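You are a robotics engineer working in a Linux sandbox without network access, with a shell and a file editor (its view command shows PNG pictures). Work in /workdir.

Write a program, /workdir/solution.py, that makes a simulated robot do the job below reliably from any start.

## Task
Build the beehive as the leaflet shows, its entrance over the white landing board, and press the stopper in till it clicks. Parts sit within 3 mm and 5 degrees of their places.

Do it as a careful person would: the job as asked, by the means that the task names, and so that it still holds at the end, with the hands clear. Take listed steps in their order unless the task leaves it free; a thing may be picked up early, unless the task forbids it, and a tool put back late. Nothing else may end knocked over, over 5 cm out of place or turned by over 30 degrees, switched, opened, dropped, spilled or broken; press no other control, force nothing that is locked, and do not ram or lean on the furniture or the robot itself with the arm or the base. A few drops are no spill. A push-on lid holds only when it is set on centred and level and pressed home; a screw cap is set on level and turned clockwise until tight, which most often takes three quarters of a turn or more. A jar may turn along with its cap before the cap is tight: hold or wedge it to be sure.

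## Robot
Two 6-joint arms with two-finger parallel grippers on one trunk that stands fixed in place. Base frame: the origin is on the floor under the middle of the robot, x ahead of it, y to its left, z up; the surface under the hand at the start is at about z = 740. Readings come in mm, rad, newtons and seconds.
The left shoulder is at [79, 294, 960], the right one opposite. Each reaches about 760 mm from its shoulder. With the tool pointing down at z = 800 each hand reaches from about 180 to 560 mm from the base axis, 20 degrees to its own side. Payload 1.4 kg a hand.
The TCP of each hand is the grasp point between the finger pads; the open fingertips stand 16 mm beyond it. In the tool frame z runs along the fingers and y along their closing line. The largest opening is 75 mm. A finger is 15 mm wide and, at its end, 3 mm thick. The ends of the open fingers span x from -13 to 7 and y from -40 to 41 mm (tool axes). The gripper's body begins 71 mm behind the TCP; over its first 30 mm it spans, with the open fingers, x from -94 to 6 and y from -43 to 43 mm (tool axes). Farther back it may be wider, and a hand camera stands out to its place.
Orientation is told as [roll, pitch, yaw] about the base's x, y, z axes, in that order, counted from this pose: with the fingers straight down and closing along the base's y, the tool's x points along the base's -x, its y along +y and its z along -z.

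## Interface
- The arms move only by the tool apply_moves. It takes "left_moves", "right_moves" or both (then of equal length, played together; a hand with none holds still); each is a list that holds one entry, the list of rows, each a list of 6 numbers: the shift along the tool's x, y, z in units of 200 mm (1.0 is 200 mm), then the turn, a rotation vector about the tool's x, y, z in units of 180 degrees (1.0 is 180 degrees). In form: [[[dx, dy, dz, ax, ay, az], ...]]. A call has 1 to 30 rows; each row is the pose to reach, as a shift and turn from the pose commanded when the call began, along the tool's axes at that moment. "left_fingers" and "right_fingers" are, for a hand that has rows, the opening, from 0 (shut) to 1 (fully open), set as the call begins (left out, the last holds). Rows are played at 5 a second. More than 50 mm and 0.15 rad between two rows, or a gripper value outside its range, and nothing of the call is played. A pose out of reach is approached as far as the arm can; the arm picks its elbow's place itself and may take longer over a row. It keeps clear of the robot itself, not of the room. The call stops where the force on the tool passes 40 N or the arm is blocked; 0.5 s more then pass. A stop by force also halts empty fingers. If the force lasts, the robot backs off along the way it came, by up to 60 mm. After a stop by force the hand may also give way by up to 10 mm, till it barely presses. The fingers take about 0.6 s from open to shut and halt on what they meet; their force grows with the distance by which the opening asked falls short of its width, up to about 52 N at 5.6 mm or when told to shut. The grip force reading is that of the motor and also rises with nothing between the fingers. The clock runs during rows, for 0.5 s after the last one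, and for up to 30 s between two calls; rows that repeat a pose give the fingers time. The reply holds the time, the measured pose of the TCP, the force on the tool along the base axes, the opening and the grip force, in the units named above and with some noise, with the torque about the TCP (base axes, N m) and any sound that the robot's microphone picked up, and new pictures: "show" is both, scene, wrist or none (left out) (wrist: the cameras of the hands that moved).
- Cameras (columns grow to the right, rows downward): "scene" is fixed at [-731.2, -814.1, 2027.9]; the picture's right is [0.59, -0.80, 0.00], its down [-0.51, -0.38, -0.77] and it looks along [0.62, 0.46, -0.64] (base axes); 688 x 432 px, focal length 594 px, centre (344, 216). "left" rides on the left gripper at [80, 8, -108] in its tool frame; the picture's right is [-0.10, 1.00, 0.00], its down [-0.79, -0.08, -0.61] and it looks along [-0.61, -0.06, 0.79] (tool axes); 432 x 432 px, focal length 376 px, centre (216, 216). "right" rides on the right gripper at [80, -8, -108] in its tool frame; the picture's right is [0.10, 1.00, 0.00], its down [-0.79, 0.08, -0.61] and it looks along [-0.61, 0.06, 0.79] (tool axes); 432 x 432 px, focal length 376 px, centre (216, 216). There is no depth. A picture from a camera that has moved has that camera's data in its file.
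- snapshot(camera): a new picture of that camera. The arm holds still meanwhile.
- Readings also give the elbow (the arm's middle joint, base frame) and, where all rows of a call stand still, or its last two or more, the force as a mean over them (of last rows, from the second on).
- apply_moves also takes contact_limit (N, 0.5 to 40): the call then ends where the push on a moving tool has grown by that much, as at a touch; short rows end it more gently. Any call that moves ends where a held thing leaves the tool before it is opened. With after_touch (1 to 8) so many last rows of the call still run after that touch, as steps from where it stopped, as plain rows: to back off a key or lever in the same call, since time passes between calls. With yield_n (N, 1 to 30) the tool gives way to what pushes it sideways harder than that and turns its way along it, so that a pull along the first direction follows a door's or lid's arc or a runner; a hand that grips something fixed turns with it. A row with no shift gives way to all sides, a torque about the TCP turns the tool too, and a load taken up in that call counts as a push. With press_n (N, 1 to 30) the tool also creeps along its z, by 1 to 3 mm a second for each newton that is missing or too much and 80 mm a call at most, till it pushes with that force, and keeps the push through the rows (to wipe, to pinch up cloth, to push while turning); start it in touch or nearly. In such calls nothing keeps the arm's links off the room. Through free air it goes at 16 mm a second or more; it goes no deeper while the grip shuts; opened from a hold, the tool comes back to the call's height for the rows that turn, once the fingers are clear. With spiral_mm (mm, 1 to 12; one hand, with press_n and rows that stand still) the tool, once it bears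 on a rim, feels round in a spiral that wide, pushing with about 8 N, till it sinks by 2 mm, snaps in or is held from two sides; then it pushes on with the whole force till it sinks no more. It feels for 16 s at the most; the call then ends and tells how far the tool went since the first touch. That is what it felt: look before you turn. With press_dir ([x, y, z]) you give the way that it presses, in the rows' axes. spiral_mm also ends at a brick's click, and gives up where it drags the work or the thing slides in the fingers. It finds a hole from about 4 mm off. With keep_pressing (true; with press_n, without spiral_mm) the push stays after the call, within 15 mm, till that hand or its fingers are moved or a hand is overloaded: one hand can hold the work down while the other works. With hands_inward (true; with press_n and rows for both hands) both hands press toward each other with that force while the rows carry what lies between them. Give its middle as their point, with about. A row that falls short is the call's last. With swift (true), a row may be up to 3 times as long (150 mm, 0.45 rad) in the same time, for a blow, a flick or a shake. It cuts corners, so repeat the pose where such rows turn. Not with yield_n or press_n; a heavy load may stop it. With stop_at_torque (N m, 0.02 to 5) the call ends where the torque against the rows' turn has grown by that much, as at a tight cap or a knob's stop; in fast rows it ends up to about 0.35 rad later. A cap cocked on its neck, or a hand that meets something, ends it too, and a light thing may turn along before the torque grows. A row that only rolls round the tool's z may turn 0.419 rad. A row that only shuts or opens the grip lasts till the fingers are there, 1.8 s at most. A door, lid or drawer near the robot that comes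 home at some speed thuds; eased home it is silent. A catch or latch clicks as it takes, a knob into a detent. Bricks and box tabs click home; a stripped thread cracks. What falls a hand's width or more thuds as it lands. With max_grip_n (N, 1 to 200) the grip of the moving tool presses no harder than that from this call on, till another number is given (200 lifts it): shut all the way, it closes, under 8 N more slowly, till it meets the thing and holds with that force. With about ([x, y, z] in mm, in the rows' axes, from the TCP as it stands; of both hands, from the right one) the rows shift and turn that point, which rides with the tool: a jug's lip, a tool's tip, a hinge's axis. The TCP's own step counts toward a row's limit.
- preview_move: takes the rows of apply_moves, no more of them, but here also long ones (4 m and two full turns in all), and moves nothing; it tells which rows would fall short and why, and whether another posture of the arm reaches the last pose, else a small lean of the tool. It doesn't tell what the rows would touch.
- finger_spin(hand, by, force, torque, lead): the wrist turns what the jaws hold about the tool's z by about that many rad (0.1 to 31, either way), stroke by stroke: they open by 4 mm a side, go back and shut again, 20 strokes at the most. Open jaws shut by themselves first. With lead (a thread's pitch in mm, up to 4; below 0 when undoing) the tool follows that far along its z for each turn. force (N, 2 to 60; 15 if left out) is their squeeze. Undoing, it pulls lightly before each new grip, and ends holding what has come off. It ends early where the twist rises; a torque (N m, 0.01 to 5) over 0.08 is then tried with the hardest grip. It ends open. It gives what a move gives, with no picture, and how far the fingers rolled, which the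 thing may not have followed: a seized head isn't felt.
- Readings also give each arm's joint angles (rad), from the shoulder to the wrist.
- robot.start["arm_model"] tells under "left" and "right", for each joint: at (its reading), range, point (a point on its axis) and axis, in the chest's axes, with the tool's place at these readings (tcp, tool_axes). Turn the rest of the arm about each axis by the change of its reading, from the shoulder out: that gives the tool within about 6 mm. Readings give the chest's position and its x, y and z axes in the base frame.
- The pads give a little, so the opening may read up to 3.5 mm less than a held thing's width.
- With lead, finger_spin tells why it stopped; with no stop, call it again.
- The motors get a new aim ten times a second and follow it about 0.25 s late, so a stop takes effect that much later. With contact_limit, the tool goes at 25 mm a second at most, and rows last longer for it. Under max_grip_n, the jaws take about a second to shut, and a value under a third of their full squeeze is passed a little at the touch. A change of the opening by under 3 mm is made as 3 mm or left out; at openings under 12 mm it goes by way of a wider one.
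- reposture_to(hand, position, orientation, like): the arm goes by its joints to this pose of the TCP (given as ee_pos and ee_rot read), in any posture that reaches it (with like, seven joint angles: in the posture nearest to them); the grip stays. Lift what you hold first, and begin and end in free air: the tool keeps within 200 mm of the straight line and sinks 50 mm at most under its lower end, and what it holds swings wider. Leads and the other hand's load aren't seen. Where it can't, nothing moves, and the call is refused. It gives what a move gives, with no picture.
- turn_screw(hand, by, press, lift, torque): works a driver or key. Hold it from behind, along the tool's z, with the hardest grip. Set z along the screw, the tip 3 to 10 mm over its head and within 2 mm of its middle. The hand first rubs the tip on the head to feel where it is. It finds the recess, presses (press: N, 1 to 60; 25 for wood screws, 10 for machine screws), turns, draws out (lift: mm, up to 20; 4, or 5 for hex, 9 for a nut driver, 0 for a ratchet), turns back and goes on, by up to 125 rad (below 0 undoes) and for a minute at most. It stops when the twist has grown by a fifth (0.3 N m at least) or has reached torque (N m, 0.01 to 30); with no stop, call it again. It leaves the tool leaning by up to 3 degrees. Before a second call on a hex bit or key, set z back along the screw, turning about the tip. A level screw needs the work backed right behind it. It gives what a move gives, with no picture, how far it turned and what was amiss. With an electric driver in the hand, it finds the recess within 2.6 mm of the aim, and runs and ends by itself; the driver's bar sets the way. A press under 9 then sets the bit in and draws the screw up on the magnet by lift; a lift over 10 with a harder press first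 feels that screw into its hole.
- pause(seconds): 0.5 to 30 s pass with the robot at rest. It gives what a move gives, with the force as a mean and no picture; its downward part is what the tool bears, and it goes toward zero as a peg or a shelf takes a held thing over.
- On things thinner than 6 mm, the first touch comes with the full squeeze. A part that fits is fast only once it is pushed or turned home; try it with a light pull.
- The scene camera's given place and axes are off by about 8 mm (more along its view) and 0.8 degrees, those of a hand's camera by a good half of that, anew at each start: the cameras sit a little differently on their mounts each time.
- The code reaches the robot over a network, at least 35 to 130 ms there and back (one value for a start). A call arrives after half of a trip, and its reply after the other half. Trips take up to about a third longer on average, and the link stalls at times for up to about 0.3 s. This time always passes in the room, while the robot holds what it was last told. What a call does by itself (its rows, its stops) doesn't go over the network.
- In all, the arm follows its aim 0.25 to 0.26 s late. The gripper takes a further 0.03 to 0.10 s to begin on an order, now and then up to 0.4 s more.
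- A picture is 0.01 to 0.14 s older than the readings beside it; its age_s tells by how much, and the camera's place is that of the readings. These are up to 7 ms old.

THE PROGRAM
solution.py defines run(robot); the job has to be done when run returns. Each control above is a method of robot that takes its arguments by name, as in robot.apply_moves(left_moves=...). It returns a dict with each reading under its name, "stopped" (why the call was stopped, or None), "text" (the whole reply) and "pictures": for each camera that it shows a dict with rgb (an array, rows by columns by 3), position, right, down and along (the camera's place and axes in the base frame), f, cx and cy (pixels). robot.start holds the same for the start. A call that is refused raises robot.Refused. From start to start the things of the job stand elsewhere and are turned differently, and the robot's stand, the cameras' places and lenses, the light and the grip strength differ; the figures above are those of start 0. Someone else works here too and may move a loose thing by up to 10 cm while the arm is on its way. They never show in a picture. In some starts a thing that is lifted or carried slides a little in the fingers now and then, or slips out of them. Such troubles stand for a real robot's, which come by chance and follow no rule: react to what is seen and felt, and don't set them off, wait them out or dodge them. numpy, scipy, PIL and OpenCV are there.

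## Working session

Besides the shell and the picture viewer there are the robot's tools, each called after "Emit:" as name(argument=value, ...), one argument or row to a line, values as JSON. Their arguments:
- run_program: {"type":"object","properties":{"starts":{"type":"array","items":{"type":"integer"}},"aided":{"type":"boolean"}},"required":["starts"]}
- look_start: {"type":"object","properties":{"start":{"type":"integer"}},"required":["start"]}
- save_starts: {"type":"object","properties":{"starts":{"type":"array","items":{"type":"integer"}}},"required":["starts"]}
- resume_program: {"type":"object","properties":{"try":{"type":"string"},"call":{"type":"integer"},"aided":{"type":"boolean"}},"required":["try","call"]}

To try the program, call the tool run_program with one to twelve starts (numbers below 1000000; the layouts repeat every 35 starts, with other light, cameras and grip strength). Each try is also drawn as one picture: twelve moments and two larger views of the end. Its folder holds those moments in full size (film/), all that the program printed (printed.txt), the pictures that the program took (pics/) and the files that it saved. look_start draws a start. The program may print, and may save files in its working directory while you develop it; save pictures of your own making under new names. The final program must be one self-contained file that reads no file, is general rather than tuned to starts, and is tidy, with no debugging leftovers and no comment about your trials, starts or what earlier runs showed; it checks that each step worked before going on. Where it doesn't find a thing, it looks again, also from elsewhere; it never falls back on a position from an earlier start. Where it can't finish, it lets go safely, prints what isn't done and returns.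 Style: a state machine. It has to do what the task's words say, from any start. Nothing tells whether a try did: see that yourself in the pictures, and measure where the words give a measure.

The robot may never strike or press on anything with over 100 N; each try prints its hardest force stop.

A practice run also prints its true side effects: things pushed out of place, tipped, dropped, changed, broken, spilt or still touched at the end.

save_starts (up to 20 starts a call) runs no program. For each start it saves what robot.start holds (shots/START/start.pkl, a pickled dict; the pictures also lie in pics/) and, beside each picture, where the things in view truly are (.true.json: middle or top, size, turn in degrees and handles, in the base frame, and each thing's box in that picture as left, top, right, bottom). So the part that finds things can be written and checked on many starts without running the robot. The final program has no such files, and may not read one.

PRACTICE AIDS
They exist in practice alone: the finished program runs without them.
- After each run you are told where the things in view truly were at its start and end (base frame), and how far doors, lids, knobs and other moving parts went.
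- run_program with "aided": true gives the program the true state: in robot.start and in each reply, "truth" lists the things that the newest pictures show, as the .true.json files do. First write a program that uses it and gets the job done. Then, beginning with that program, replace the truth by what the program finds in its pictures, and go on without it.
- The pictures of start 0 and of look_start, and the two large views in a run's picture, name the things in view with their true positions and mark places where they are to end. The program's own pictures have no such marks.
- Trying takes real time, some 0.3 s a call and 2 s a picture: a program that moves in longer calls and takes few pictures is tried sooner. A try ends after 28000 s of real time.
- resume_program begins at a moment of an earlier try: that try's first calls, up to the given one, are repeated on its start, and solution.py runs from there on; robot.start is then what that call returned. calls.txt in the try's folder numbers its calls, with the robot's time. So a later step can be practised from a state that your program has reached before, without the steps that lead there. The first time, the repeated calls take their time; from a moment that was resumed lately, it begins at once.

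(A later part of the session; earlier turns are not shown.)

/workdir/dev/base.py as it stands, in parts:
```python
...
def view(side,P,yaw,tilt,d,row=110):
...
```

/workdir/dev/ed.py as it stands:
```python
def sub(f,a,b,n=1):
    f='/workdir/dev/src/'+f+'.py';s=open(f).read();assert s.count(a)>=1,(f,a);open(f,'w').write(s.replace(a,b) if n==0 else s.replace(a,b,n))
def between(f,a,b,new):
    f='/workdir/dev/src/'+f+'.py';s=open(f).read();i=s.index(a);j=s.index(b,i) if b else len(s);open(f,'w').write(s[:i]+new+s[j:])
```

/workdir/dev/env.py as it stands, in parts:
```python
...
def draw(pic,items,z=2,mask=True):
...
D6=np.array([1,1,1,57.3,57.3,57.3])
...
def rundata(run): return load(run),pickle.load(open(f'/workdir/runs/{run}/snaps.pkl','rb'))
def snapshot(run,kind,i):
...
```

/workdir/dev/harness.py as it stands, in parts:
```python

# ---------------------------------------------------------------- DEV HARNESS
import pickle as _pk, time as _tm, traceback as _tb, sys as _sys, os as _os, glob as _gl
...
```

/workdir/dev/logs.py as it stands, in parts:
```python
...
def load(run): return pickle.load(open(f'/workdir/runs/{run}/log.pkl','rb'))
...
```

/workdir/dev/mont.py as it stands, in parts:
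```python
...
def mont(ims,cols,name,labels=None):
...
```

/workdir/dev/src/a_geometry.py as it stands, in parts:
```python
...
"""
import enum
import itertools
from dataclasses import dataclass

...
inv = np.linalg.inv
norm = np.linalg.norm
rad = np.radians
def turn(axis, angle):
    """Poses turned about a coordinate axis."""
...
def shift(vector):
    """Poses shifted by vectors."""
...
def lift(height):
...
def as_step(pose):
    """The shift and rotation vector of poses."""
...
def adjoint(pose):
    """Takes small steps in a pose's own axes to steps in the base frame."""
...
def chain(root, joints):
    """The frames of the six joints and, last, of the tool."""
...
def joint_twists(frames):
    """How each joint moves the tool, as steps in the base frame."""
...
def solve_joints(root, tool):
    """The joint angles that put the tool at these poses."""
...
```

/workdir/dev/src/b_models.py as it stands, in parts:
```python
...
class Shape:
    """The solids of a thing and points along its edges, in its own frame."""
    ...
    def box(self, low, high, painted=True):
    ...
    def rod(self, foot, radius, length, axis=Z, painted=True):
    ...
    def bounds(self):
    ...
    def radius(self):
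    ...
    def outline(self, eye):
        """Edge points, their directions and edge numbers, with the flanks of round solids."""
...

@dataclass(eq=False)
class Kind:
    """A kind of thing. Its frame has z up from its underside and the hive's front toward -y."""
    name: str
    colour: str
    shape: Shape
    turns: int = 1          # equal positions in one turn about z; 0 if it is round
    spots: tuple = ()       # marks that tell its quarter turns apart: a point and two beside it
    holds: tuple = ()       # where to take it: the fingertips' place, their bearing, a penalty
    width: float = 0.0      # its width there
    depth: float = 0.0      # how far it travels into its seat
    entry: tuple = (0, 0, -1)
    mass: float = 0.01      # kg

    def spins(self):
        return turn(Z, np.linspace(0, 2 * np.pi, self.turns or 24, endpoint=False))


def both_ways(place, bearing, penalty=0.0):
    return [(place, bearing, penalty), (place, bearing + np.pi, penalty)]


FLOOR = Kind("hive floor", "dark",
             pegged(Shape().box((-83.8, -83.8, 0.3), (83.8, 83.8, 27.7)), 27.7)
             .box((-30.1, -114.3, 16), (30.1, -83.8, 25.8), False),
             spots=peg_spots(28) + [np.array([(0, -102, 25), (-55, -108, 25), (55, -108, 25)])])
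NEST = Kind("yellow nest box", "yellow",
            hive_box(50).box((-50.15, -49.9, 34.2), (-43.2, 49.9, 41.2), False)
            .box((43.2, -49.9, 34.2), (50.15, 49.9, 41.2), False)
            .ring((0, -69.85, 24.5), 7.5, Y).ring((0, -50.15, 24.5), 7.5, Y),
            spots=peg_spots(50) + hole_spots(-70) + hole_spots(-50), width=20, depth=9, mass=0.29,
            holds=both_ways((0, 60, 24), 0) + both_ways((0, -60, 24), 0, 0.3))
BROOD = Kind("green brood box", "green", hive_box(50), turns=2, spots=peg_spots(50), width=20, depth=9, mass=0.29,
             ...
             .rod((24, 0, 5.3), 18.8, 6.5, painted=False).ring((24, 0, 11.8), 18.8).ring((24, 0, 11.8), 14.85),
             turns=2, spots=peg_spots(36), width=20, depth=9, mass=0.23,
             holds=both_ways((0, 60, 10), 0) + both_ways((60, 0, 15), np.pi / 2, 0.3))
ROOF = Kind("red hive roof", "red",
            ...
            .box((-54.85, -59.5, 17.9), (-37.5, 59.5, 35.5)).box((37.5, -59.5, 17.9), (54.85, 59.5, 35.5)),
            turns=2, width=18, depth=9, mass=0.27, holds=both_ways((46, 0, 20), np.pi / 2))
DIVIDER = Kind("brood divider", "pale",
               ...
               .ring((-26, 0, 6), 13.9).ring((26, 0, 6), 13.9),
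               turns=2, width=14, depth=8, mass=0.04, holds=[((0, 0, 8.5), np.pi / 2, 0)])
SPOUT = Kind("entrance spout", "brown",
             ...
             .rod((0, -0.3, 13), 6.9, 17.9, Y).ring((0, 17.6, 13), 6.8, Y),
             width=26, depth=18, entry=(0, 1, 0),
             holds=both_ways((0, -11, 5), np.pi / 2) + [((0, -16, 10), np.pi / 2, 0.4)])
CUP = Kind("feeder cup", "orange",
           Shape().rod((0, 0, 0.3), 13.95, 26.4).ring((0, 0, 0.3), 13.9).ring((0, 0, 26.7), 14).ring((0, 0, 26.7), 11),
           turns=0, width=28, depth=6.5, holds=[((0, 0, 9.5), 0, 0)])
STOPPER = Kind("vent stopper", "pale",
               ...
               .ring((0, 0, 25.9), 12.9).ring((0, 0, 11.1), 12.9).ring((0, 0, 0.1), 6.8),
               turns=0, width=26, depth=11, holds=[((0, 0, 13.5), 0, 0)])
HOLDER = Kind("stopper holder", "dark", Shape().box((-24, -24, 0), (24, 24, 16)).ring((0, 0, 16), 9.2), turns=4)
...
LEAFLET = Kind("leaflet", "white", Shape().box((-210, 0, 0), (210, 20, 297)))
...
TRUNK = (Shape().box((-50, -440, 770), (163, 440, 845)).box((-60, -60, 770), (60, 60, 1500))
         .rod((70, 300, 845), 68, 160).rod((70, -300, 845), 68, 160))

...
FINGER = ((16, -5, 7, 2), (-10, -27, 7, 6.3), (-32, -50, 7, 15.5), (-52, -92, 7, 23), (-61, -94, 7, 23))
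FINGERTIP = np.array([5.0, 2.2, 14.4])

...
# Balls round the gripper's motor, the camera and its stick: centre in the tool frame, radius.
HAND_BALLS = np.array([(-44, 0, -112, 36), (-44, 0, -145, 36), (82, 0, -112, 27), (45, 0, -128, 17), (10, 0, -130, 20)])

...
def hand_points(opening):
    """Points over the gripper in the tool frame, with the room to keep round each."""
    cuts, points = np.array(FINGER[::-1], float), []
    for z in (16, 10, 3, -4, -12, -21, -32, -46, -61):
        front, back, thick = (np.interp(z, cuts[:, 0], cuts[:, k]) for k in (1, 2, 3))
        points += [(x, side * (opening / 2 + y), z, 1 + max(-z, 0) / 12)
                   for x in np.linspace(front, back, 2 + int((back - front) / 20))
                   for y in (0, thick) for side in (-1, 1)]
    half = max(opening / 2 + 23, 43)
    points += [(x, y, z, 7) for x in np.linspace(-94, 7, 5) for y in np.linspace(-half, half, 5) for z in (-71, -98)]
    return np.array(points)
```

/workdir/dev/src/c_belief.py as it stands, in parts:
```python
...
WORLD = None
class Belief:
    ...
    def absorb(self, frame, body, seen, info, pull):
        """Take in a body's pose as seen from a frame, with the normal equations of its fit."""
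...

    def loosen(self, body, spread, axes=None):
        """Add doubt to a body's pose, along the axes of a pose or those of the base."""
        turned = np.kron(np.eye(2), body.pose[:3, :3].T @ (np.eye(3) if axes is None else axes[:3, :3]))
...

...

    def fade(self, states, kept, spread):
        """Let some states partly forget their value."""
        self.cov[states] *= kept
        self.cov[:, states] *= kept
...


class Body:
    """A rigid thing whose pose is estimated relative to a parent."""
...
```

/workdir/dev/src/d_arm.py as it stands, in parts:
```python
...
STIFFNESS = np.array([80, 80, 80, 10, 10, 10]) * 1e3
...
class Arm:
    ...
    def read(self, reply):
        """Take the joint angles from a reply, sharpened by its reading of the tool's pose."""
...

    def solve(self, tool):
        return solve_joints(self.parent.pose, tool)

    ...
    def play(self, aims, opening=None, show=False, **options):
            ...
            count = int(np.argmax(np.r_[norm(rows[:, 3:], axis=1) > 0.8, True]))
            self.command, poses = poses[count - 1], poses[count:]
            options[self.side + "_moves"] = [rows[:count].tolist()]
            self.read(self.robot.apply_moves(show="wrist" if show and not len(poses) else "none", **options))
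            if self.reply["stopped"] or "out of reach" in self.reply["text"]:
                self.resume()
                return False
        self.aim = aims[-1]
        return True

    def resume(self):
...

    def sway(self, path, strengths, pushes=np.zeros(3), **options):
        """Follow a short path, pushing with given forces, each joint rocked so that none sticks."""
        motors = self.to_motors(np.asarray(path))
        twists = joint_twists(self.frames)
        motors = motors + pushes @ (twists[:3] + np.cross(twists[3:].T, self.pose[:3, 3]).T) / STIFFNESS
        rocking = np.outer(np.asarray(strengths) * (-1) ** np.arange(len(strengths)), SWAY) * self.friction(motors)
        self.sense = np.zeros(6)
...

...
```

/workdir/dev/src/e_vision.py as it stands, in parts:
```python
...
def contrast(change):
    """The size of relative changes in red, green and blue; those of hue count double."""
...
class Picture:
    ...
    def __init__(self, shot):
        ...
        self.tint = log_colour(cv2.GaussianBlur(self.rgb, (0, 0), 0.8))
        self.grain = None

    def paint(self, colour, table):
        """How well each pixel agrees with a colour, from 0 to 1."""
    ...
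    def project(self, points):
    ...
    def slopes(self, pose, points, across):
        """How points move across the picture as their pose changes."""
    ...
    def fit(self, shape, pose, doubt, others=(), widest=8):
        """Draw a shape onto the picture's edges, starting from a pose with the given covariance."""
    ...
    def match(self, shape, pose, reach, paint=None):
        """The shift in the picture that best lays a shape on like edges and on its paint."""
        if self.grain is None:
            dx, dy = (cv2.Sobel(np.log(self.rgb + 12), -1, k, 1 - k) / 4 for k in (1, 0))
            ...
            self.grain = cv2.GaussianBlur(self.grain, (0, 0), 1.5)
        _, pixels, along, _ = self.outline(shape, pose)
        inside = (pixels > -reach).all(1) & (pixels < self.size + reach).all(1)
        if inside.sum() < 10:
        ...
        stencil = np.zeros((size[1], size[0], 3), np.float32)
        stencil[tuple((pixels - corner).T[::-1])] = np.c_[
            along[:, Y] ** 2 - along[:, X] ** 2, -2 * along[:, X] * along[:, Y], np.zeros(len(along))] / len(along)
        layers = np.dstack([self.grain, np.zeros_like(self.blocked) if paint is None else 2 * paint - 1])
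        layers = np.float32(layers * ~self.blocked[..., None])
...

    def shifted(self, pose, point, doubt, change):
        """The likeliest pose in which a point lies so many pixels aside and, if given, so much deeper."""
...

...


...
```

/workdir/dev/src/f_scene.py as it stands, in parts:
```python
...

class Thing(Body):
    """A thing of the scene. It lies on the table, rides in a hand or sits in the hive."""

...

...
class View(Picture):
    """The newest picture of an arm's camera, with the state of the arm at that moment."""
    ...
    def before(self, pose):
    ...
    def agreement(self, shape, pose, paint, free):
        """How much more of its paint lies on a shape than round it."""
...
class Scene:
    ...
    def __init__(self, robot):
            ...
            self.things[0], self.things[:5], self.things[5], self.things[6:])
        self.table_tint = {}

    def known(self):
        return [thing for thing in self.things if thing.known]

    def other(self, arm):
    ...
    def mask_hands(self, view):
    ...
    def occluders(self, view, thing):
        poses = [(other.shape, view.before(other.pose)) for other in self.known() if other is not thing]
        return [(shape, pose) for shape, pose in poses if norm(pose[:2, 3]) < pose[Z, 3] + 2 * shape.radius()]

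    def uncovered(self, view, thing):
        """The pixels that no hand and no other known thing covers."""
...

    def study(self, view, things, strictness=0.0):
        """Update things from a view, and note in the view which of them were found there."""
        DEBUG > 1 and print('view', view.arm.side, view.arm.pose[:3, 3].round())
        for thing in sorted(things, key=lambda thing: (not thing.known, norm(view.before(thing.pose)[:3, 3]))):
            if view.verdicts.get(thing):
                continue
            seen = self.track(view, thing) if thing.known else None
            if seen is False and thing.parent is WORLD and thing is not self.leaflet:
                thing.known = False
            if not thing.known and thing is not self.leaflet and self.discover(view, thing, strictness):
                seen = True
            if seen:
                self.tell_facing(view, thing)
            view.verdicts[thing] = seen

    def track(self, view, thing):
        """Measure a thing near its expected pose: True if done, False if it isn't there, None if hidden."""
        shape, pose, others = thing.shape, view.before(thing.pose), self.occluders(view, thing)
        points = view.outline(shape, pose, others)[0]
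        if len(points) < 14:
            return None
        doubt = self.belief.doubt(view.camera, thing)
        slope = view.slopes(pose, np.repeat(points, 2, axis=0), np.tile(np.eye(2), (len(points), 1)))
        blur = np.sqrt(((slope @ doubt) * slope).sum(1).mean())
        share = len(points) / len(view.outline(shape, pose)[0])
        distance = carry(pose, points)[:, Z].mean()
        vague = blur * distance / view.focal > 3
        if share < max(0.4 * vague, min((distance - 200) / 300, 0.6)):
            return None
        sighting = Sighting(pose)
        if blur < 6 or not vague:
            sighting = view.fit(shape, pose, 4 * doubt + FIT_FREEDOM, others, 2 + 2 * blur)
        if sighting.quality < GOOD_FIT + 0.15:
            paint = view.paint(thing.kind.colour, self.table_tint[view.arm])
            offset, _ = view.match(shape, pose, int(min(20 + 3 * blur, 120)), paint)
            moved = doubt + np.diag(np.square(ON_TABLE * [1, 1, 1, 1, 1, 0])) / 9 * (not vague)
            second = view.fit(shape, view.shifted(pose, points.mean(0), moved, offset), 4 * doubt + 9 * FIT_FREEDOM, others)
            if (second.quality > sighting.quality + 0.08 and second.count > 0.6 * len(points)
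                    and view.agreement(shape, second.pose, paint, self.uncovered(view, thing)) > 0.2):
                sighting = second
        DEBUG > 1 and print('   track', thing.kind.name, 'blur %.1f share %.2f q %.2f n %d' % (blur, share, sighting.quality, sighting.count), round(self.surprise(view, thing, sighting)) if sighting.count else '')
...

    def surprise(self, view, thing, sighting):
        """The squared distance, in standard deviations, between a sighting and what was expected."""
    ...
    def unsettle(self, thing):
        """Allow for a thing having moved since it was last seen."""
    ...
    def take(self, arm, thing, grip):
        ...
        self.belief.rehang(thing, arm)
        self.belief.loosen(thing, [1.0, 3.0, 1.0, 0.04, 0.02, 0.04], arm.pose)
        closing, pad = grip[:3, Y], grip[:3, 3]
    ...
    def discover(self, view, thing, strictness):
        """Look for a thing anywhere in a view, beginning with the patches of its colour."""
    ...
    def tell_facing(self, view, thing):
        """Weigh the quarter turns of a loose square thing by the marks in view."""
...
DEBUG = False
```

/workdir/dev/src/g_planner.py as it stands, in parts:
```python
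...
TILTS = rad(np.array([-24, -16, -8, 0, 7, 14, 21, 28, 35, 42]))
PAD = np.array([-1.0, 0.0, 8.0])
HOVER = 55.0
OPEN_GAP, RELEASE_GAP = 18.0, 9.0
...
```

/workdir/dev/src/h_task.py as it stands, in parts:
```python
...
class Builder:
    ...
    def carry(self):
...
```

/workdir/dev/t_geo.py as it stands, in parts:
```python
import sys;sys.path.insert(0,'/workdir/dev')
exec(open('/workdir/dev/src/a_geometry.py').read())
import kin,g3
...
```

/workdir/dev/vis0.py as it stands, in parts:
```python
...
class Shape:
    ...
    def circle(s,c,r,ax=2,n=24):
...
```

```bash
cd /workdir/dev; cp -r src src_017; python3 - <<'E'
from ed import *
# ---------------- models
between('b_models','@dataclass(eq=False)\nclass Kind','FLOOR = Kind','''@dataclass(eq=False)
class Kind:
    """A kind of thing. Its frame has z up from its underside and the hive's front toward -y."""
    name: str
    colour: str
    shape: Shape
    turns: int = 1          # equal positions in one turn about z; 0 if it is round
    spots: tuple = ()       # marks that tell its quarter turns apart: a point and two beside it
    holds: tuple = ()       # where to take it: the fingertips' place, their bearing, its width, a penalty
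    depth: float = 0.0      # how far it travels into its seat
    entry: tuple = (0, 0, -1)
    mass: float = 0.01      # kg
    back: tuple = None      # where a fingertip can push it home
    core: tuple = None      # the middle of a part that topples easily
    rests: tuple = (0,)     # the turns about x, in degrees, in which it can lie
    leans: tuple = ()       # turns from which it falls into one of these

    def spins(self):
        return turn(Z, np.linspace(0, 2 * np.pi, self.turns or 24, endpoint=False))

    def stance(self, degrees):
        """Its pose when turned about x, with its middle over the origin and its lowest point at that level."""
        pose = turn(X, rad(degrees)) @ shift(-self.shape.bounds().mean(0))
        return lift(-carry(pose, self.shape.points)[:, Z].min() + 0.3) @ pose


def both_ways(place, bearing, width, penalty=0.0):
    return [(place, bearing, width, penalty), (place, bearing + np.pi, width, penalty)]


''')
sub('b_models','''width=20, depth=9, mass=0.29,
            holds=both_ways((0, 60, 24), 0) + both_ways((0, -60, 24), 0, 0.3))''','''depth=9, mass=0.29,
            holds=both_ways((0, 60, 24), 0, 20) + both_ways((0, -60, 24), 0, 20, 0.3))''')
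sub('b_models','''width=20, depth=9, mass=0.29,
             holds=both_ways((0, 60, 24), 0) + both_ways((60, 0, 24), np.pi / 2))''','''depth=9, mass=0.29,
             holds=both_ways((0, 60, 24), 0, 20) + both_ways((60, 0, 24), np.pi / 2, 20))''')
sub('b_models','''width=20, depth=9, mass=0.23,
             holds=both_ways((0, 60, 10), 0) + both_ways((60, 0, 15), np.pi / 2, 0.3))''','''depth=9, mass=0.23,
             holds=both_ways((0, 60, 10), 0, 20) + both_ways((60, 0, 15), np.pi / 2, 20, 0.3))''')
sub('b_models','turns=2, width=18, depth=9, mass=0.27, holds=both_ways((46, 0, 20), np.pi / 2))','turns=2, depth=9, mass=0.27, holds=both_ways((46, 0, 20), np.pi / 2, 18))')
sub('b_models','turns=2, width=14, depth=8, mass=0.04, holds=[((0, 0, 8.5), np.pi / 2, 0)])','turns=2, depth=8, mass=0.04, holds=[((0, 0, 8.5), np.pi / 2, 14, 0), ((0, 0, 8.5), 0, 63, 2.5)])')
sub('b_models','''             width=26, depth=18, entry=(0, 1, 0),
             holds=both_ways((0, -11, 5), np.pi / 2) + [((0, -16, 10), np.pi / 2, 0.4)])''','''             depth=18, entry=(0, 1, 0), back=(0, -20, 17), core=(0, -10, 13), rests=(0, 90), leans=(12, 25),
             holds=(both_ways((0, -11, 5), np.pi / 2, 26) + [((0, -16, 10), np.pi / 2, 26, 0.4)]
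                    + both_ways((0, -1, 4), 0, 38, 1.5)))''')
sub('b_models','turns=0, width=28, depth=6.5, holds=[((0, 0, 9.5), 0, 0)])','''turns=0, depth=6.5, core=(0, 0, 13.5), rests=(0, 90, 180), leans=(12, 25, 105, 120),
           holds=[((0, 0, 9.5), 0, 28, 0)])''')
sub('b_models','turns=0, width=26, depth=11, holds=[((0, 0, 13.5), 0, 0)])','''turns=0, depth=11, back=(0, 0, 26), core=(0, 0, 18.5), rests=(0, 90, 180), leans=(8, 15, 105, 120),
               holds=[((0, 0, 13.5), 0, 26, 0)])''')
sub('b_models','.rod((70, 300, 845), 68, 160).rod((70, -300, 845), 68, 160))','.rod((70, 300, 845), 60, 185).rod((70, -300, 845), 60, 185))')
sub('b_models','(82, 0, -112, 27), (45','(80, 0, -116, 18), (45')
sub('b_models','''    return np.array(points)''','''    points += [(x, y, z, 6) for x, z in CAMERA_CORNERS for y in (-20, 0, 20)]
    return np.array(points)''')
sub('b_models','''FINGERTIP =''','''CAMERA_CORNERS = ((87, -96), (101, -114), (72, -137), (58, -119))
PAD = np.array([-1.0, 0.0, 8.0])
FINGERTIP =''')
# ---------------- belief
between('c_belief','    def loosen','    def fade','''    def loosen(self, body, spread, frame=None):
        """Add doubt to a body's pose: of steps of a frame fixed to it, or else along the base's axes."""
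        slope = adjoint(inv(body.pose) @ (shift(body.pose[:3, 3]) if frame is None else frame))
        self.cov[body.slot, body.slot] += slope @ np.diag(np.square(spread)) @ slope.T

    def restart(self, body, pose, spread):
        """Forget what was known of a body and put it at a pose."""
        self.cov[body.slot] = self.cov[:, body.slot] = 0
        body.parent, body.local = WORLD, pose
        self.loosen(body, spread)

''')
# ---------------- arm
sub('d_arm','''            self.command, poses = poses[count - 1], poses[count:]
            options[self.side + "_moves"] = [rows[:count].tolist()]
            self.read(self.robot.apply_moves(show="wrist" if show and not len(poses) else "none", **options))
''','''            options[self.side + "_moves"] = [rows[:count].tolist()]
            try:
                self.read(self.robot.apply_moves(show="wrist" if show and count == len(poses) else "none", **options))
            except self.robot.Refused:
                self.aim = solve_joints(self.root, self.command)
                return False
            self.command, poses = poses[count - 1], poses[count:]
''')
sub('d_arm','''    def sway(self''','''    def give(self, joints, force):
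        """How far the aims have to lie off for the fingertips to push with a force."""
        frames = chain(self.root, joints)
        twists = joint_twists(frames)
        return force @ (twists[:3] + np.cross(twists[3:].T, (frames[-1] @ shift(PAD))[:3, 3]).T) / STIFFNESS

    def sway(self''')
sub('d_arm','''        twists = joint_twists(self.frames)
        motors = motors + pushes @ (twists[:3] + np.cross(twists[3:].T, self.pose[:3, 3]).T) / STIFFNESS
''','''        motors = motors + self.give(self.joints, pushes)
''')
# ---------------- vision
sub('a_geometry','import enum\n','import enum\nimport functools\n')
sub('e_vision','''        self.grain = None

''','''
    @functools.cached_property
    def grain(self):
        """The direction of the edge at each pixel, as the cosine and sine of twice its angle."""
        dx, dy = (cv2.Sobel(np.log(self.rgb + 12), -1, k, 1 - k) / 4 for k in (1, 0))
        field = np.stack([contrast(dx) ** 2 - contrast(dy) ** 2,
                          (contrast(dx + dy) ** 2 - contrast(dx - dy) ** 2) / 2], -1)
        field /= norm(field, axis=-1, keepdims=True) + 0.1 ** 2
        return cv2.GaussianBlur(field * ~self.blocked[..., None], (0, 0), 1.5)

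''')
between('e_vision','        if self.grain is None:','        _, pixels, along, _ = self.outline(shape, pose)\n        inside','')
sub('e_vision','''        stencil[tuple((pixels - corner).T[::-1])] = np.c_[
            along[:, Y] ** 2 - along[:, X] ** 2, -2 * along[:, X] * along[:, Y], np.zeros(len(along))] / len(along)
''','''        stencil[tuple((pixels - corner).T[::-1])] = np.c_[as_grain(along), np.zeros(len(along))] / len(along)
''')
sub('e_vision','''@dataclass
class Sighting''','''def as_grain(along):
    """The grain that edges of these directions leave in a picture."""
    return np.c_[along[:, Y] ** 2 - along[:, X] ** 2, -2 * along[:, X] * along[:, Y]]


@dataclass
class Sighting''')
sub('e_vision','''    def shifted(self''','''    def rank(self, shape, pose, trials):
        """How well a shape lies on like edges in each of many poses near a given one."""
        points, _, along, _ = self.outline(shape, pose)
        grain = cv2.remap(self.grain, np.float32(self.project(carry(trials, points))), None, cv2.INTER_LINEAR)
        return (grain * as_grain(along)).sum((1, 2))

    def shifted(self''')
E
cat > /tmp/new_scene.py <<'E'
# ---------------------------------------------------------------- the scene

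ON_TABLE = np.array([15, 15, 0.15, 0.001, 0.001, 0.15])
FIT_FREEDOM = np.diag(np.square([1, 1, 1, 0.015, 0.015, 0.015]))
GOOD_FIT, SURPRISE = 0.5, 30.0
# How a part may slide between the pads: steps of the tool's frame there.
SLIDE_SPREAD = np.array([3, 0.2, 4, 0.005, 0.12, 0.005])
SLIDES = np.array([(x, 0, z, 0, pitch, 0) for x in range(-8, 9) for z in range(-5, 13)
                   for pitch in rad(np.arange(-24, 25, 1.5))])


class Verdict(enum.Enum):
    """What a picture tells of a thing."""
    SEEN = enum.auto()
    HIDDEN = enum.auto()        # too little of it is in view
    AMISS = enum.auto()         # the little that is in view doesn't fit
    GONE = enum.auto()


E
python3 - <<'E'
from ed import *
between('f_scene','# ------','class Thing',open('/tmp/new_scene.py').read())
sub('f_scene','''        self.table_tint = {}

    def known(self):
        return [thing for thing in self.things if thing.known]
''','''        self.scout = Body(self.belief, WORLD, np.eye(4), np.zeros(6))
        self.table_tint = {}

    def known(self):
        return [thing for thing in self.things if thing.known]

    def hive(self):
        return [thing for thing in self.things if thing is self.floor or isinstance(thing.parent, Thing)]
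''')
sub('f_scene','''        return [(shape, pose) for shape, pose in poses if norm(pose[:2, 3]) < pose[Z, 3] + 2 * shape.radius()]
''','''        return ([(shape, pose) for shape, pose in poses if norm(pose[:2, 3]) < pose[Z, 3] + 2 * shape.radius()]
                + [(TRUNK, view.before(view.arm.stand()))])
''')
sub('d_arm','''    def solve(self, tool):''','''    def stand(self):
        """The true pose of the robot's base, as this arm has it."""
        return self.parent.pose @ inv(self.root)

    def solve(self, tool):''')
between('f_scene','    def study','    def surprise','''    def study(self, view, things, strictness=0.0):
        """Update things from a view, and note in the view what it tells of each."""
        DEBUG > 1 and print('view', view.arm.side, view.arm.pose[:3, 3].round())
        for thing in sorted(things, key=lambda thing: (not thing.known, norm(view.before(thing.pose)[:3, 3]))):
            if view.verdicts.get(thing) is Verdict.SEEN:
                continue
            verdict = self.track(view, thing) if thing.known else Verdict.GONE
            if verdict is Verdict.GONE and thing.parent is WORLD and (thing is not self.floor or len(self.hive()) == 1):
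                thing.known = False
                if self.discover(view, thing, strictness):
                    verdict = Verdict.SEEN
            if verdict is Verdict.SEEN:
                self.tell_facing(view, thing)
            view.verdicts[thing] = verdict

    def track(self, view, thing):
        """Measure a thing near its expected pose."""
        shape, pose, others = thing.shape, view.before(thing.pose), self.occluders(view, thing)
        points = view.outline(shape, pose, others)[0]
        if len(points) < 14:
            return Verdict.HIDDEN
        if thing.parent is view.arm:
            return self.track_in_hand(view, thing, others)
        doubt = self.belief.doubt(view.camera, thing)
        slope = view.slopes(pose, np.repeat(points, 2, axis=0), np.tile(np.eye(2), (len(points), 1)))
        blur = np.sqrt(((slope @ doubt) * slope).sum(1).mean())
        share = len(points) / len(view.outline(shape, pose)[0])
        distance = carry(pose, points)[:, Z].mean()
        vague = blur * distance / view.focal > 3
        if share < max(0.4 * vague, min((distance - 200) / 300, 0.6)):
            return Verdict.HIDDEN
        sighting = Sighting(pose)
        if blur < 6 or not vague:
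            sighting = view.fit(shape, pose, 4 * doubt + FIT_FREEDOM, others, 2 + 2 * blur)
        if sighting.quality < GOOD_FIT + 0.15:
            paint = view.paint(thing.kind.colour, self.table_tint[view.arm])
            offset, _ = view.match(shape, pose, int(min(20 + 3 * blur, 120)), paint)
            moved = doubt + np.diag(np.square(ON_TABLE * [1, 1, 1, 1, 1, 0])) / 9 * (not vague)
            second = view.fit(shape, view.shifted(pose, points.mean(0), moved, offset), 4 * doubt + 9 * FIT_FREEDOM, others)
            if (second.quality > sighting.quality + 0.08 and second.count > 0.6 * len(points)
                    and view.agreement(shape, second.pose, paint, self.uncovered(view, thing)) > 0.2):
                sighting = second
        DEBUG > 1 and print('   track', thing.kind.name, 'blur %.1f share %.2f q %.2f n %d' % (blur, share, sighting.quality, sighting.count), round(self.surprise(view, thing, sighting)) if sighting.count else '')
        if sighting.quality < GOOD_FIT:
            return Verdict.GONE if share > 0.45 and sighting.quality < 0.4 else Verdict.AMISS
        if self.surprise(view, thing, sighting) > SURPRISE:
            if share < 0.2 or sighting.quality < GOOD_FIT + 0.15:
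                return Verdict.AMISS
            if norm(carry(sighting.pose, points) - carry(pose, points), axis=1).mean() > 3:
                self.unsettle(thing)
        self.believe(view, thing, sighting)
        return Verdict.SEEN

    def track_in_hand(self, view, thing, others):
        """Measure a held part, which may have slid between the pads."""
        shape, pose, pads = thing.shape, view.before(thing.pose), view.arm.pose @ shift(PAD)
        self.belief.loosen(thing, SLIDE_SPREAD / 12, pads)
        doubt = 4 * self.belief.doubt(view.camera, thing) + FIT_FREEDOM
        sighting = view.fit(shape, pose, doubt, others, 3)
        slide = adjoint(inv(thing.pose) @ pads) * SLIDE_SPREAD
        trials = view.before(pads) @ shift(SLIDES[:, :3]) @ turn(Y, SLIDES[:, 4]) @ inv(pads) @ thing.pose
        ranks, sizes = view.rank(shape, pose, trials), SLIDES / SLIDE_SPREAD
        ranks *= 1 - 0.01 * (sizes ** 2).sum(1)
        needed = sighting.quality + 0.05
        for _ in range(5):
            best = ranks.argmax()
            ranks[norm(sizes - sizes[best], axis=1) < 0.6] = 0
            other = view.fit(shape, trials[best], doubt + slide @ slide.T, others, 2)
            if other.quality > needed and other.count > 0.6 * sighting.count:
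                sighting, needed = other, other.quality
        DEBUG > 1 and print('   held', thing.kind.name, 'q %.2f n %d' % (sighting.quality, sighting.count), round(self.surprise(view, thing, sighting)) if sighting.count else '', as_step(inv(view.before(pads)) @ sighting.pose @ inv(thing.pose) @ pads) * D6)
        if sighting.quality < GOOD_FIT:
            return Verdict.AMISS
        if self.surprise(view, thing, sighting) > 12:
            self.belief.loosen(thing, SLIDE_SPREAD, pads)
        self.believe(view, thing, sighting)
        return Verdict.SEEN

    def believe(self, view, thing, sighting):
        """Take in a sighting, the less the more it surprises."""
        trust = min(1, 12 / (self.surprise(view, thing, sighting) + 1))
        self.belief.absorb(view.camera, thing, sighting.pose, trust * sighting.info, trust * sighting.pull)

''')
sub('f_scene','[1.0, 3.0, 1.0, 0.04, 0.02, 0.04], arm.pose)','[1.0, 3.0, 1.0, 0.04, 0.02, 0.04], arm.pose @ shift(PAD))')
sub('g_planner','PAD = np.array([-1.0, 0.0, 8.0])\n','')
E
cat > t_held.py <<'E'
from env import *
import env
for run in sys.argv[1:]:
    L,S=rundata(run);prev=None
    for i in sorted(j for k,j in S if k=='look'):
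        b,arm,a=snapshot(run,'look',i);t=arm.load
        if t is None: prev=None;continue
        sc=b.scene;v=View(arm);sc.mask_hands(v)
        if prev is not None: t.local=prev
        old=t.local;oth=sc.occluders(v,t);ver=sc.track(v,t);prev=t.local
        q=v.fit(t.shape,v.before(t.pose),1e-4*FIT_FREEDOM,oth,1.2).quality
        d=as_step(shift(-PAD)@t.local@inv(old)@shift(PAD))*D6
        if ver.name!='SEEN' or norm(d)>2.2 or q<0.65: print(run[4:],i,t.kind.name[:6],ver.name,'q %.2f'%q,d.round(1))
E
time python3 t_held.py 017_start12 017_start17 017_start6 017_start4 017_start0 017_start19 017_start16 017_start10 017_start7 017_start8 017_start14 | cut -c1-130 | awk '{c[$1]++; if(c[$1]<11)print}'
```

```text
start12 27 yellow SEEN q 0.81 [ 1.5  0.1  4.7 -0.  -0.  -0. ]
start12 87 yellow SEEN q 0.78 [ 2.3  0.1  2.4  0.1 -0.2 -0. ]
start12 112 yellow SEEN q 0.87 [ 1.   0.2  2.3  0.   0.4 -0. ]
start12 138 yellow SEEN q 0.86 [-2.   0.1  0.6 -0.4  1.1 -0.1]
start17 24 yellow SEEN q 0.89 [ -0.4  -0.3   0.8  -0.3 -15.2   0.5]
start17 25 yellow SEEN q 0.81 [ 0.   0.1  0.9  0.3 -3.4 -0.1]
start17 32 yellow SEEN q 0.84 [ 0.  -0.   0.2  0.2  3.6 -0.2]
start17 36 yellow SEEN q 0.89 [ 0.5  0.2 -1.5  0.1 11.2 -0.1]
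start17 42 yellow SEEN q 0.87 [-0.2  0.  -0.1  0.1 -2.4 -0.2]
start6 41 entran SEEN q 0.72 [ 0.6 -0.1  2.   0.2 -1.7  0.1]
start6 61 entran SEEN q 0.90 [ 1.8  0.   1.1  0.   1.3 -0.1]
start4 61 entran SEEN q 0.87 [ 3.   0.1 -1.   0.2  3.4  0. ]
start4 63 entran AMISS q 0.10 [-0.  0. -0.  0.  0.  0.]
start4 66 entran AMISS q 0.10 [-0.  0. -0.  0.  0.  0.]
start4 69 entran SEEN q 0.51 [  0.7  -0.2  -2.2  -0.2 -10.3  -0. ]
start4 71 entran SEEN q 0.88 [0.1 0.1 1.4 0.1 7.9 0.1]
start0 66 entran HIDDEN q 0.00 [ 0. -0.  0. -0. -0.  0.]
start0 88 brood  SEEN q 0.78 [ -2.    0.2   4.9  -0.5 -23.3  -0.1]
start0 92 brood  SEEN q 0.89 [ 0.2 -0.  -0.6  0.7  4.2  0.5]
start0 95 brood  SEEN q 0.90 [ 0.5  0.3 -2.5  0.  14.9  0.3]
start19 61 yellow SEEN q 0.88 [ 1.7  0.  -2.4  0.2 -1.   0.1]
start19 96 entran SEEN q 0.89 [ 1.1  0.1 -2.2  0.  -7.6  0.1]
start19 177 feeder SEEN q 0.78 [-1.9  0.3  0.7 -1.   0.2 -2.7]
start16 26 yellow SEEN q 0.88 [-0.2  0.1 -0.5 -0.4 -8.3 -0.4]
start16 33 yellow SEEN q 0.88 [ 0.3 -0.1 -0.7  0.   5.5  0.4]
start16 61 entran AMISS q 0.23 [ 0. -0.  0. -0.  0. -0.]
start16 64 entran AMISS q 0.24 [ 0. -0.  0. -0.  0. -0.]
start16 67 entran AMISS q 0.24 [ 0. -0.  0. -0.  0. -0.]
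start16 70 entran AMISS q 0.23 [ 0. -0.  0. -0.  0. -0.]
start7 28 yellow AMISS q 0.32 [ 0.  0.  0. -0. -0. -0.]
start7 29 yellow SEEN q 0.90 [-1.2  0.2  4.1 -0.2 -3.6 -0. ]
start8 29 yellow SEEN q 0.92 [-0.2 -0.   4.8  0.4 -1.1 -0. ]
start8 70 entran HIDDEN q 0.00 [ 0. -0.  0.  0. -0. -0.]
start8 80 brood  SEEN q 0.94 [ 0.3  0.2  5.8 -0.2  0.2  0. ]
start14 147 feeder SEEN q 0.82 [-0.5  0.4 -0.7 -0.4 -1.8 -1.3]
real	1m28.680s
user	2m9.205s
sys	0m8.670s
```

```bash
cd /workdir/dev; cat > t_a.py <<'E'
from env import *
ims=[];labs=[]
for run,i in (('017_start4',63),('017_start16',61),('017_start7',28),('017_start4',61),('017_start0',72),('017_start6',55)):
    i=max(j for k,j in rundata(run)[1] if k=='look' and j<=i)
    b,arm,a=snapshot(run,'look',i);v=View(arm);b.scene.mask_hands(v)
    im=draw(v,[(t.shape,v.before(t.pose)) for t in b.scene.known() if t.kind is not LEAFLET],z=1.3)
    for (x,z),c in (((163,845),(255,0,0)),((163,855),(0,255,0)),((173,845),(0,0,255))):
        P=carry(v.before(arm.stand()),np.array([(x,y,z) for y in np.arange(-440,440,1.)]));P=P[P[:,2]>5]
        for u in v.project(P):
            if abs(u).max()<1000: cv2.circle(im,tuple((u*1.3).astype(int)),1,c,-1)
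    print(run,i,carry(inv(arm.stand()),arm.camera.pose[None,:3,3]),arm.stand()[:3,3],(chain(arm.root,arm.motors)[-1]@arm.camera.local)[:3,3])
    ims.append(im);labs.append(f'{run[4:]} {i}')
mont(ims,3,'m',labs)
E
python3 t_a.py
```

```text
017_start4 63 [[122.49  99.77 877.14]] [15.23  0.73 -2.49] [125.37  96.52 880.92]
017_start16 61 [[135.74 123.14 882.02]] [-4.08  8.56 -1.09] [132.81 133.56 881.85]
017_start7 28 [[301.37 345.77 910.98]] [-0.17  1.67  0.34] [299.04 347.89 916.38]
017_start4 61 [[122.1   99.86 908.57]] [14.59  0.94 -2.32] [124.58  96.13 912.57]
017_start0 72 [[166.48  -2.4  927.55]] [20.74  2.24 -5.11] [167.67  -6.6  924.91]
017_start6 54 [[210.83 -47.3  865.38]] [24.45 -0.4  -7.5 ] [217.26 -65.79 860.7 ]
```

View /workdir/pics/m.png

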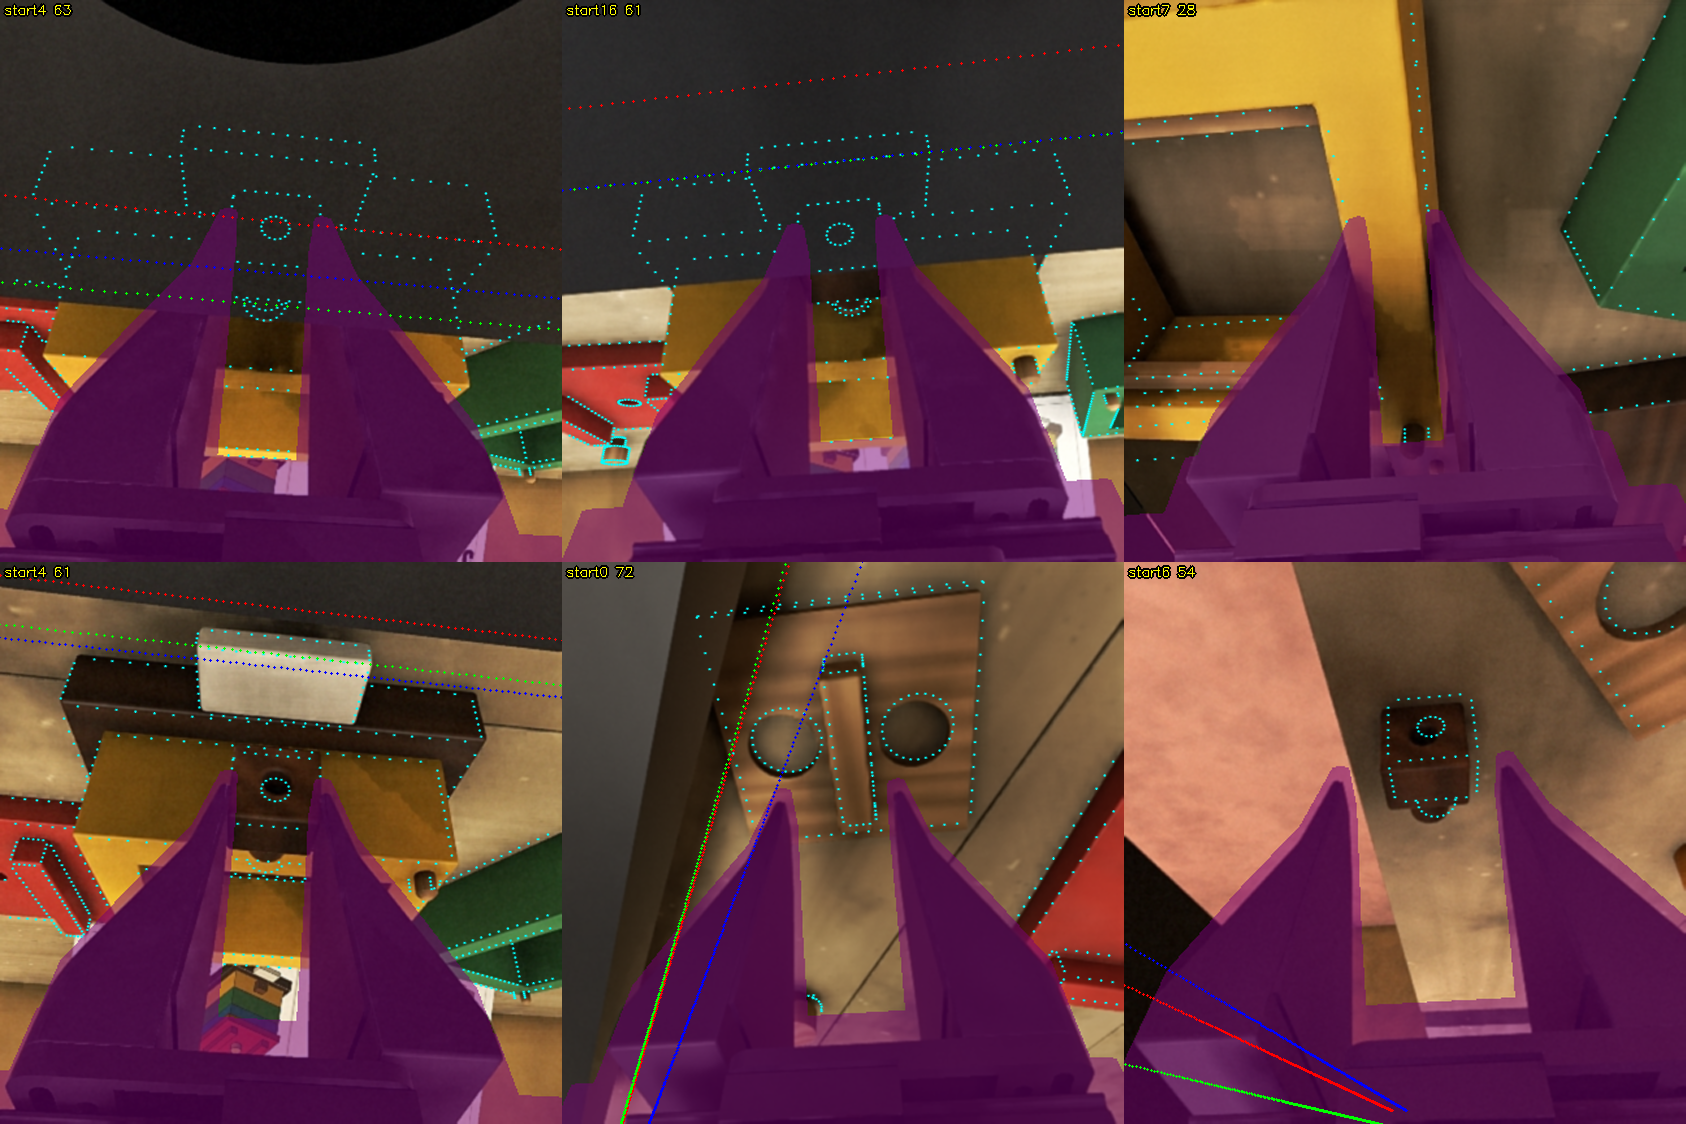

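```bash
cd /workdir/dev; cat > t_probe2.py <<'E'
from env import *
import re
out=pickle.load(open('/workdir/runs/018_start0/probe.pkl','rb'));root=shift([60,300,960]);hp=hand_points(75)[:,:3]
Q=[];F=[]
for P,t in out:
    m=re.search(r"short by ([\d.]+) mm",t);Q.append(shift([float(m[1]) if m else 0,0,0])@P);F.append(not m)
Q=np.array(Q);F=np.array(F);W=carry(Q,hp)
for top in (845,852,856,860,864):
  for rr,xc in ((60,70),(50,70)):
    S=Shape().box((-50,-440,770),(163,440,top)).box((-60,-60,770),(60,60,1500)).rod((xc,300,845),rr,185)
    d=S.distance(W.reshape(-1,3)).reshape(len(Q),-1);k=d.argmin(1);z=W[np.arange(len(Q)),k,2];d=d.min(1)
    f=lambda m:np.percentile(d[m],[0,10,50,90,100]).round()
    print(top,rr,'front',f(~F&(z<835)),'edge',f(~F&(z>=835)&(z<880)),'high',f(~F&(z>=880)),'free low',f(F&(z<880)),'free high',f(F&(z>=880)))
E
python3 t_probe2.py
```

```text
845 60 front [-11.  -5.   2.   4.   8.] edge [-9.  2.  5. 10. 15.] high [-30. -11.  -4.   2.   9.] free low [-16. -15. -15.  -9.  -7.] free high [-37. -23. -14.  -8.  -5.]
845 50 front [-11.  -5.   2.   4.   8.] edge [-6.  2.  5. 10. 15.] high [-20.  -7.   6.  13.  19.] free low [-6. -5. -5.  1.  3.] free high [-37. -23. -11.   2.   5.]
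852 60 front [-11.  -7.   2.   4.   7.] edge [-9.  1.  3.  6.  9.] high [-30. -11.  -4.   2.   9.] free low [-16. -15. -15.  -9.  -7.] free high [-37. -23. -14.  -8.  -5.]
852 50 front [-11.  -6.   2.   4.   7.] edge [-6.  1.  3.  6. 11.] high [-20.  -7.   5.  11.  19.] free low [-6. -5. -5.  1.  3.] free high [-37. -23. -11.   2.   5.]
856 60 front [-11.  -8.   2.   4.   7.] edge [-9. -1.  3.  5.  8.] high [-30. -11.  -4.   2.   9.] free low [-16. -15. -15.  -9.  -7.] free high [-37. -23. -14.  -8.  -5.]
856 50 front [-11.  -8.   2.   4.   7.] edge [-9. -0.  3.  5.  8.] high [-20.  -7.   4.  11.  19.] free low [-6. -5. -5.  1.  3.] free high [-37. -23. -11.   2.   5.]
860 60 front [-11.  -8.   2.   4.   7.] edge [-10.  -3.   2.   4.   8.] high [-30. -11.  -4.   1.   9.] free low [-16. -15. -15.  -9.  -7.] free high [-37. -23. -14.  -8.  -5.]
860 50 front [-11.  -8.   2.   4.   7.] edge [-10.  -2.   2.   4.   8.] high [-20.  -8.   2.  11.  19.] free low [-9. -8. -4.  2.  3.] free high [-37. -23. -11.   1.   5.]
864 60 front [-11.  -8.   2.   4.   7.] edge [-13.  -4.   1.   3.   5.] high [-30. -11.  -4.   0.   9.] free low [-16. -15. -15.  -9.  -7.] free high [-37. -23. -14.  -8.  -5.]
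864 50 front [-11.  -8.   2.   4.   7.] edge [-13.  -4.   1.   3.  10.] high [-20.  -8.   2.  11.  19.] free low [-13. -12.  -2.  -1.  -0.] free high [-37. -23. -12.   1.   5.]
```

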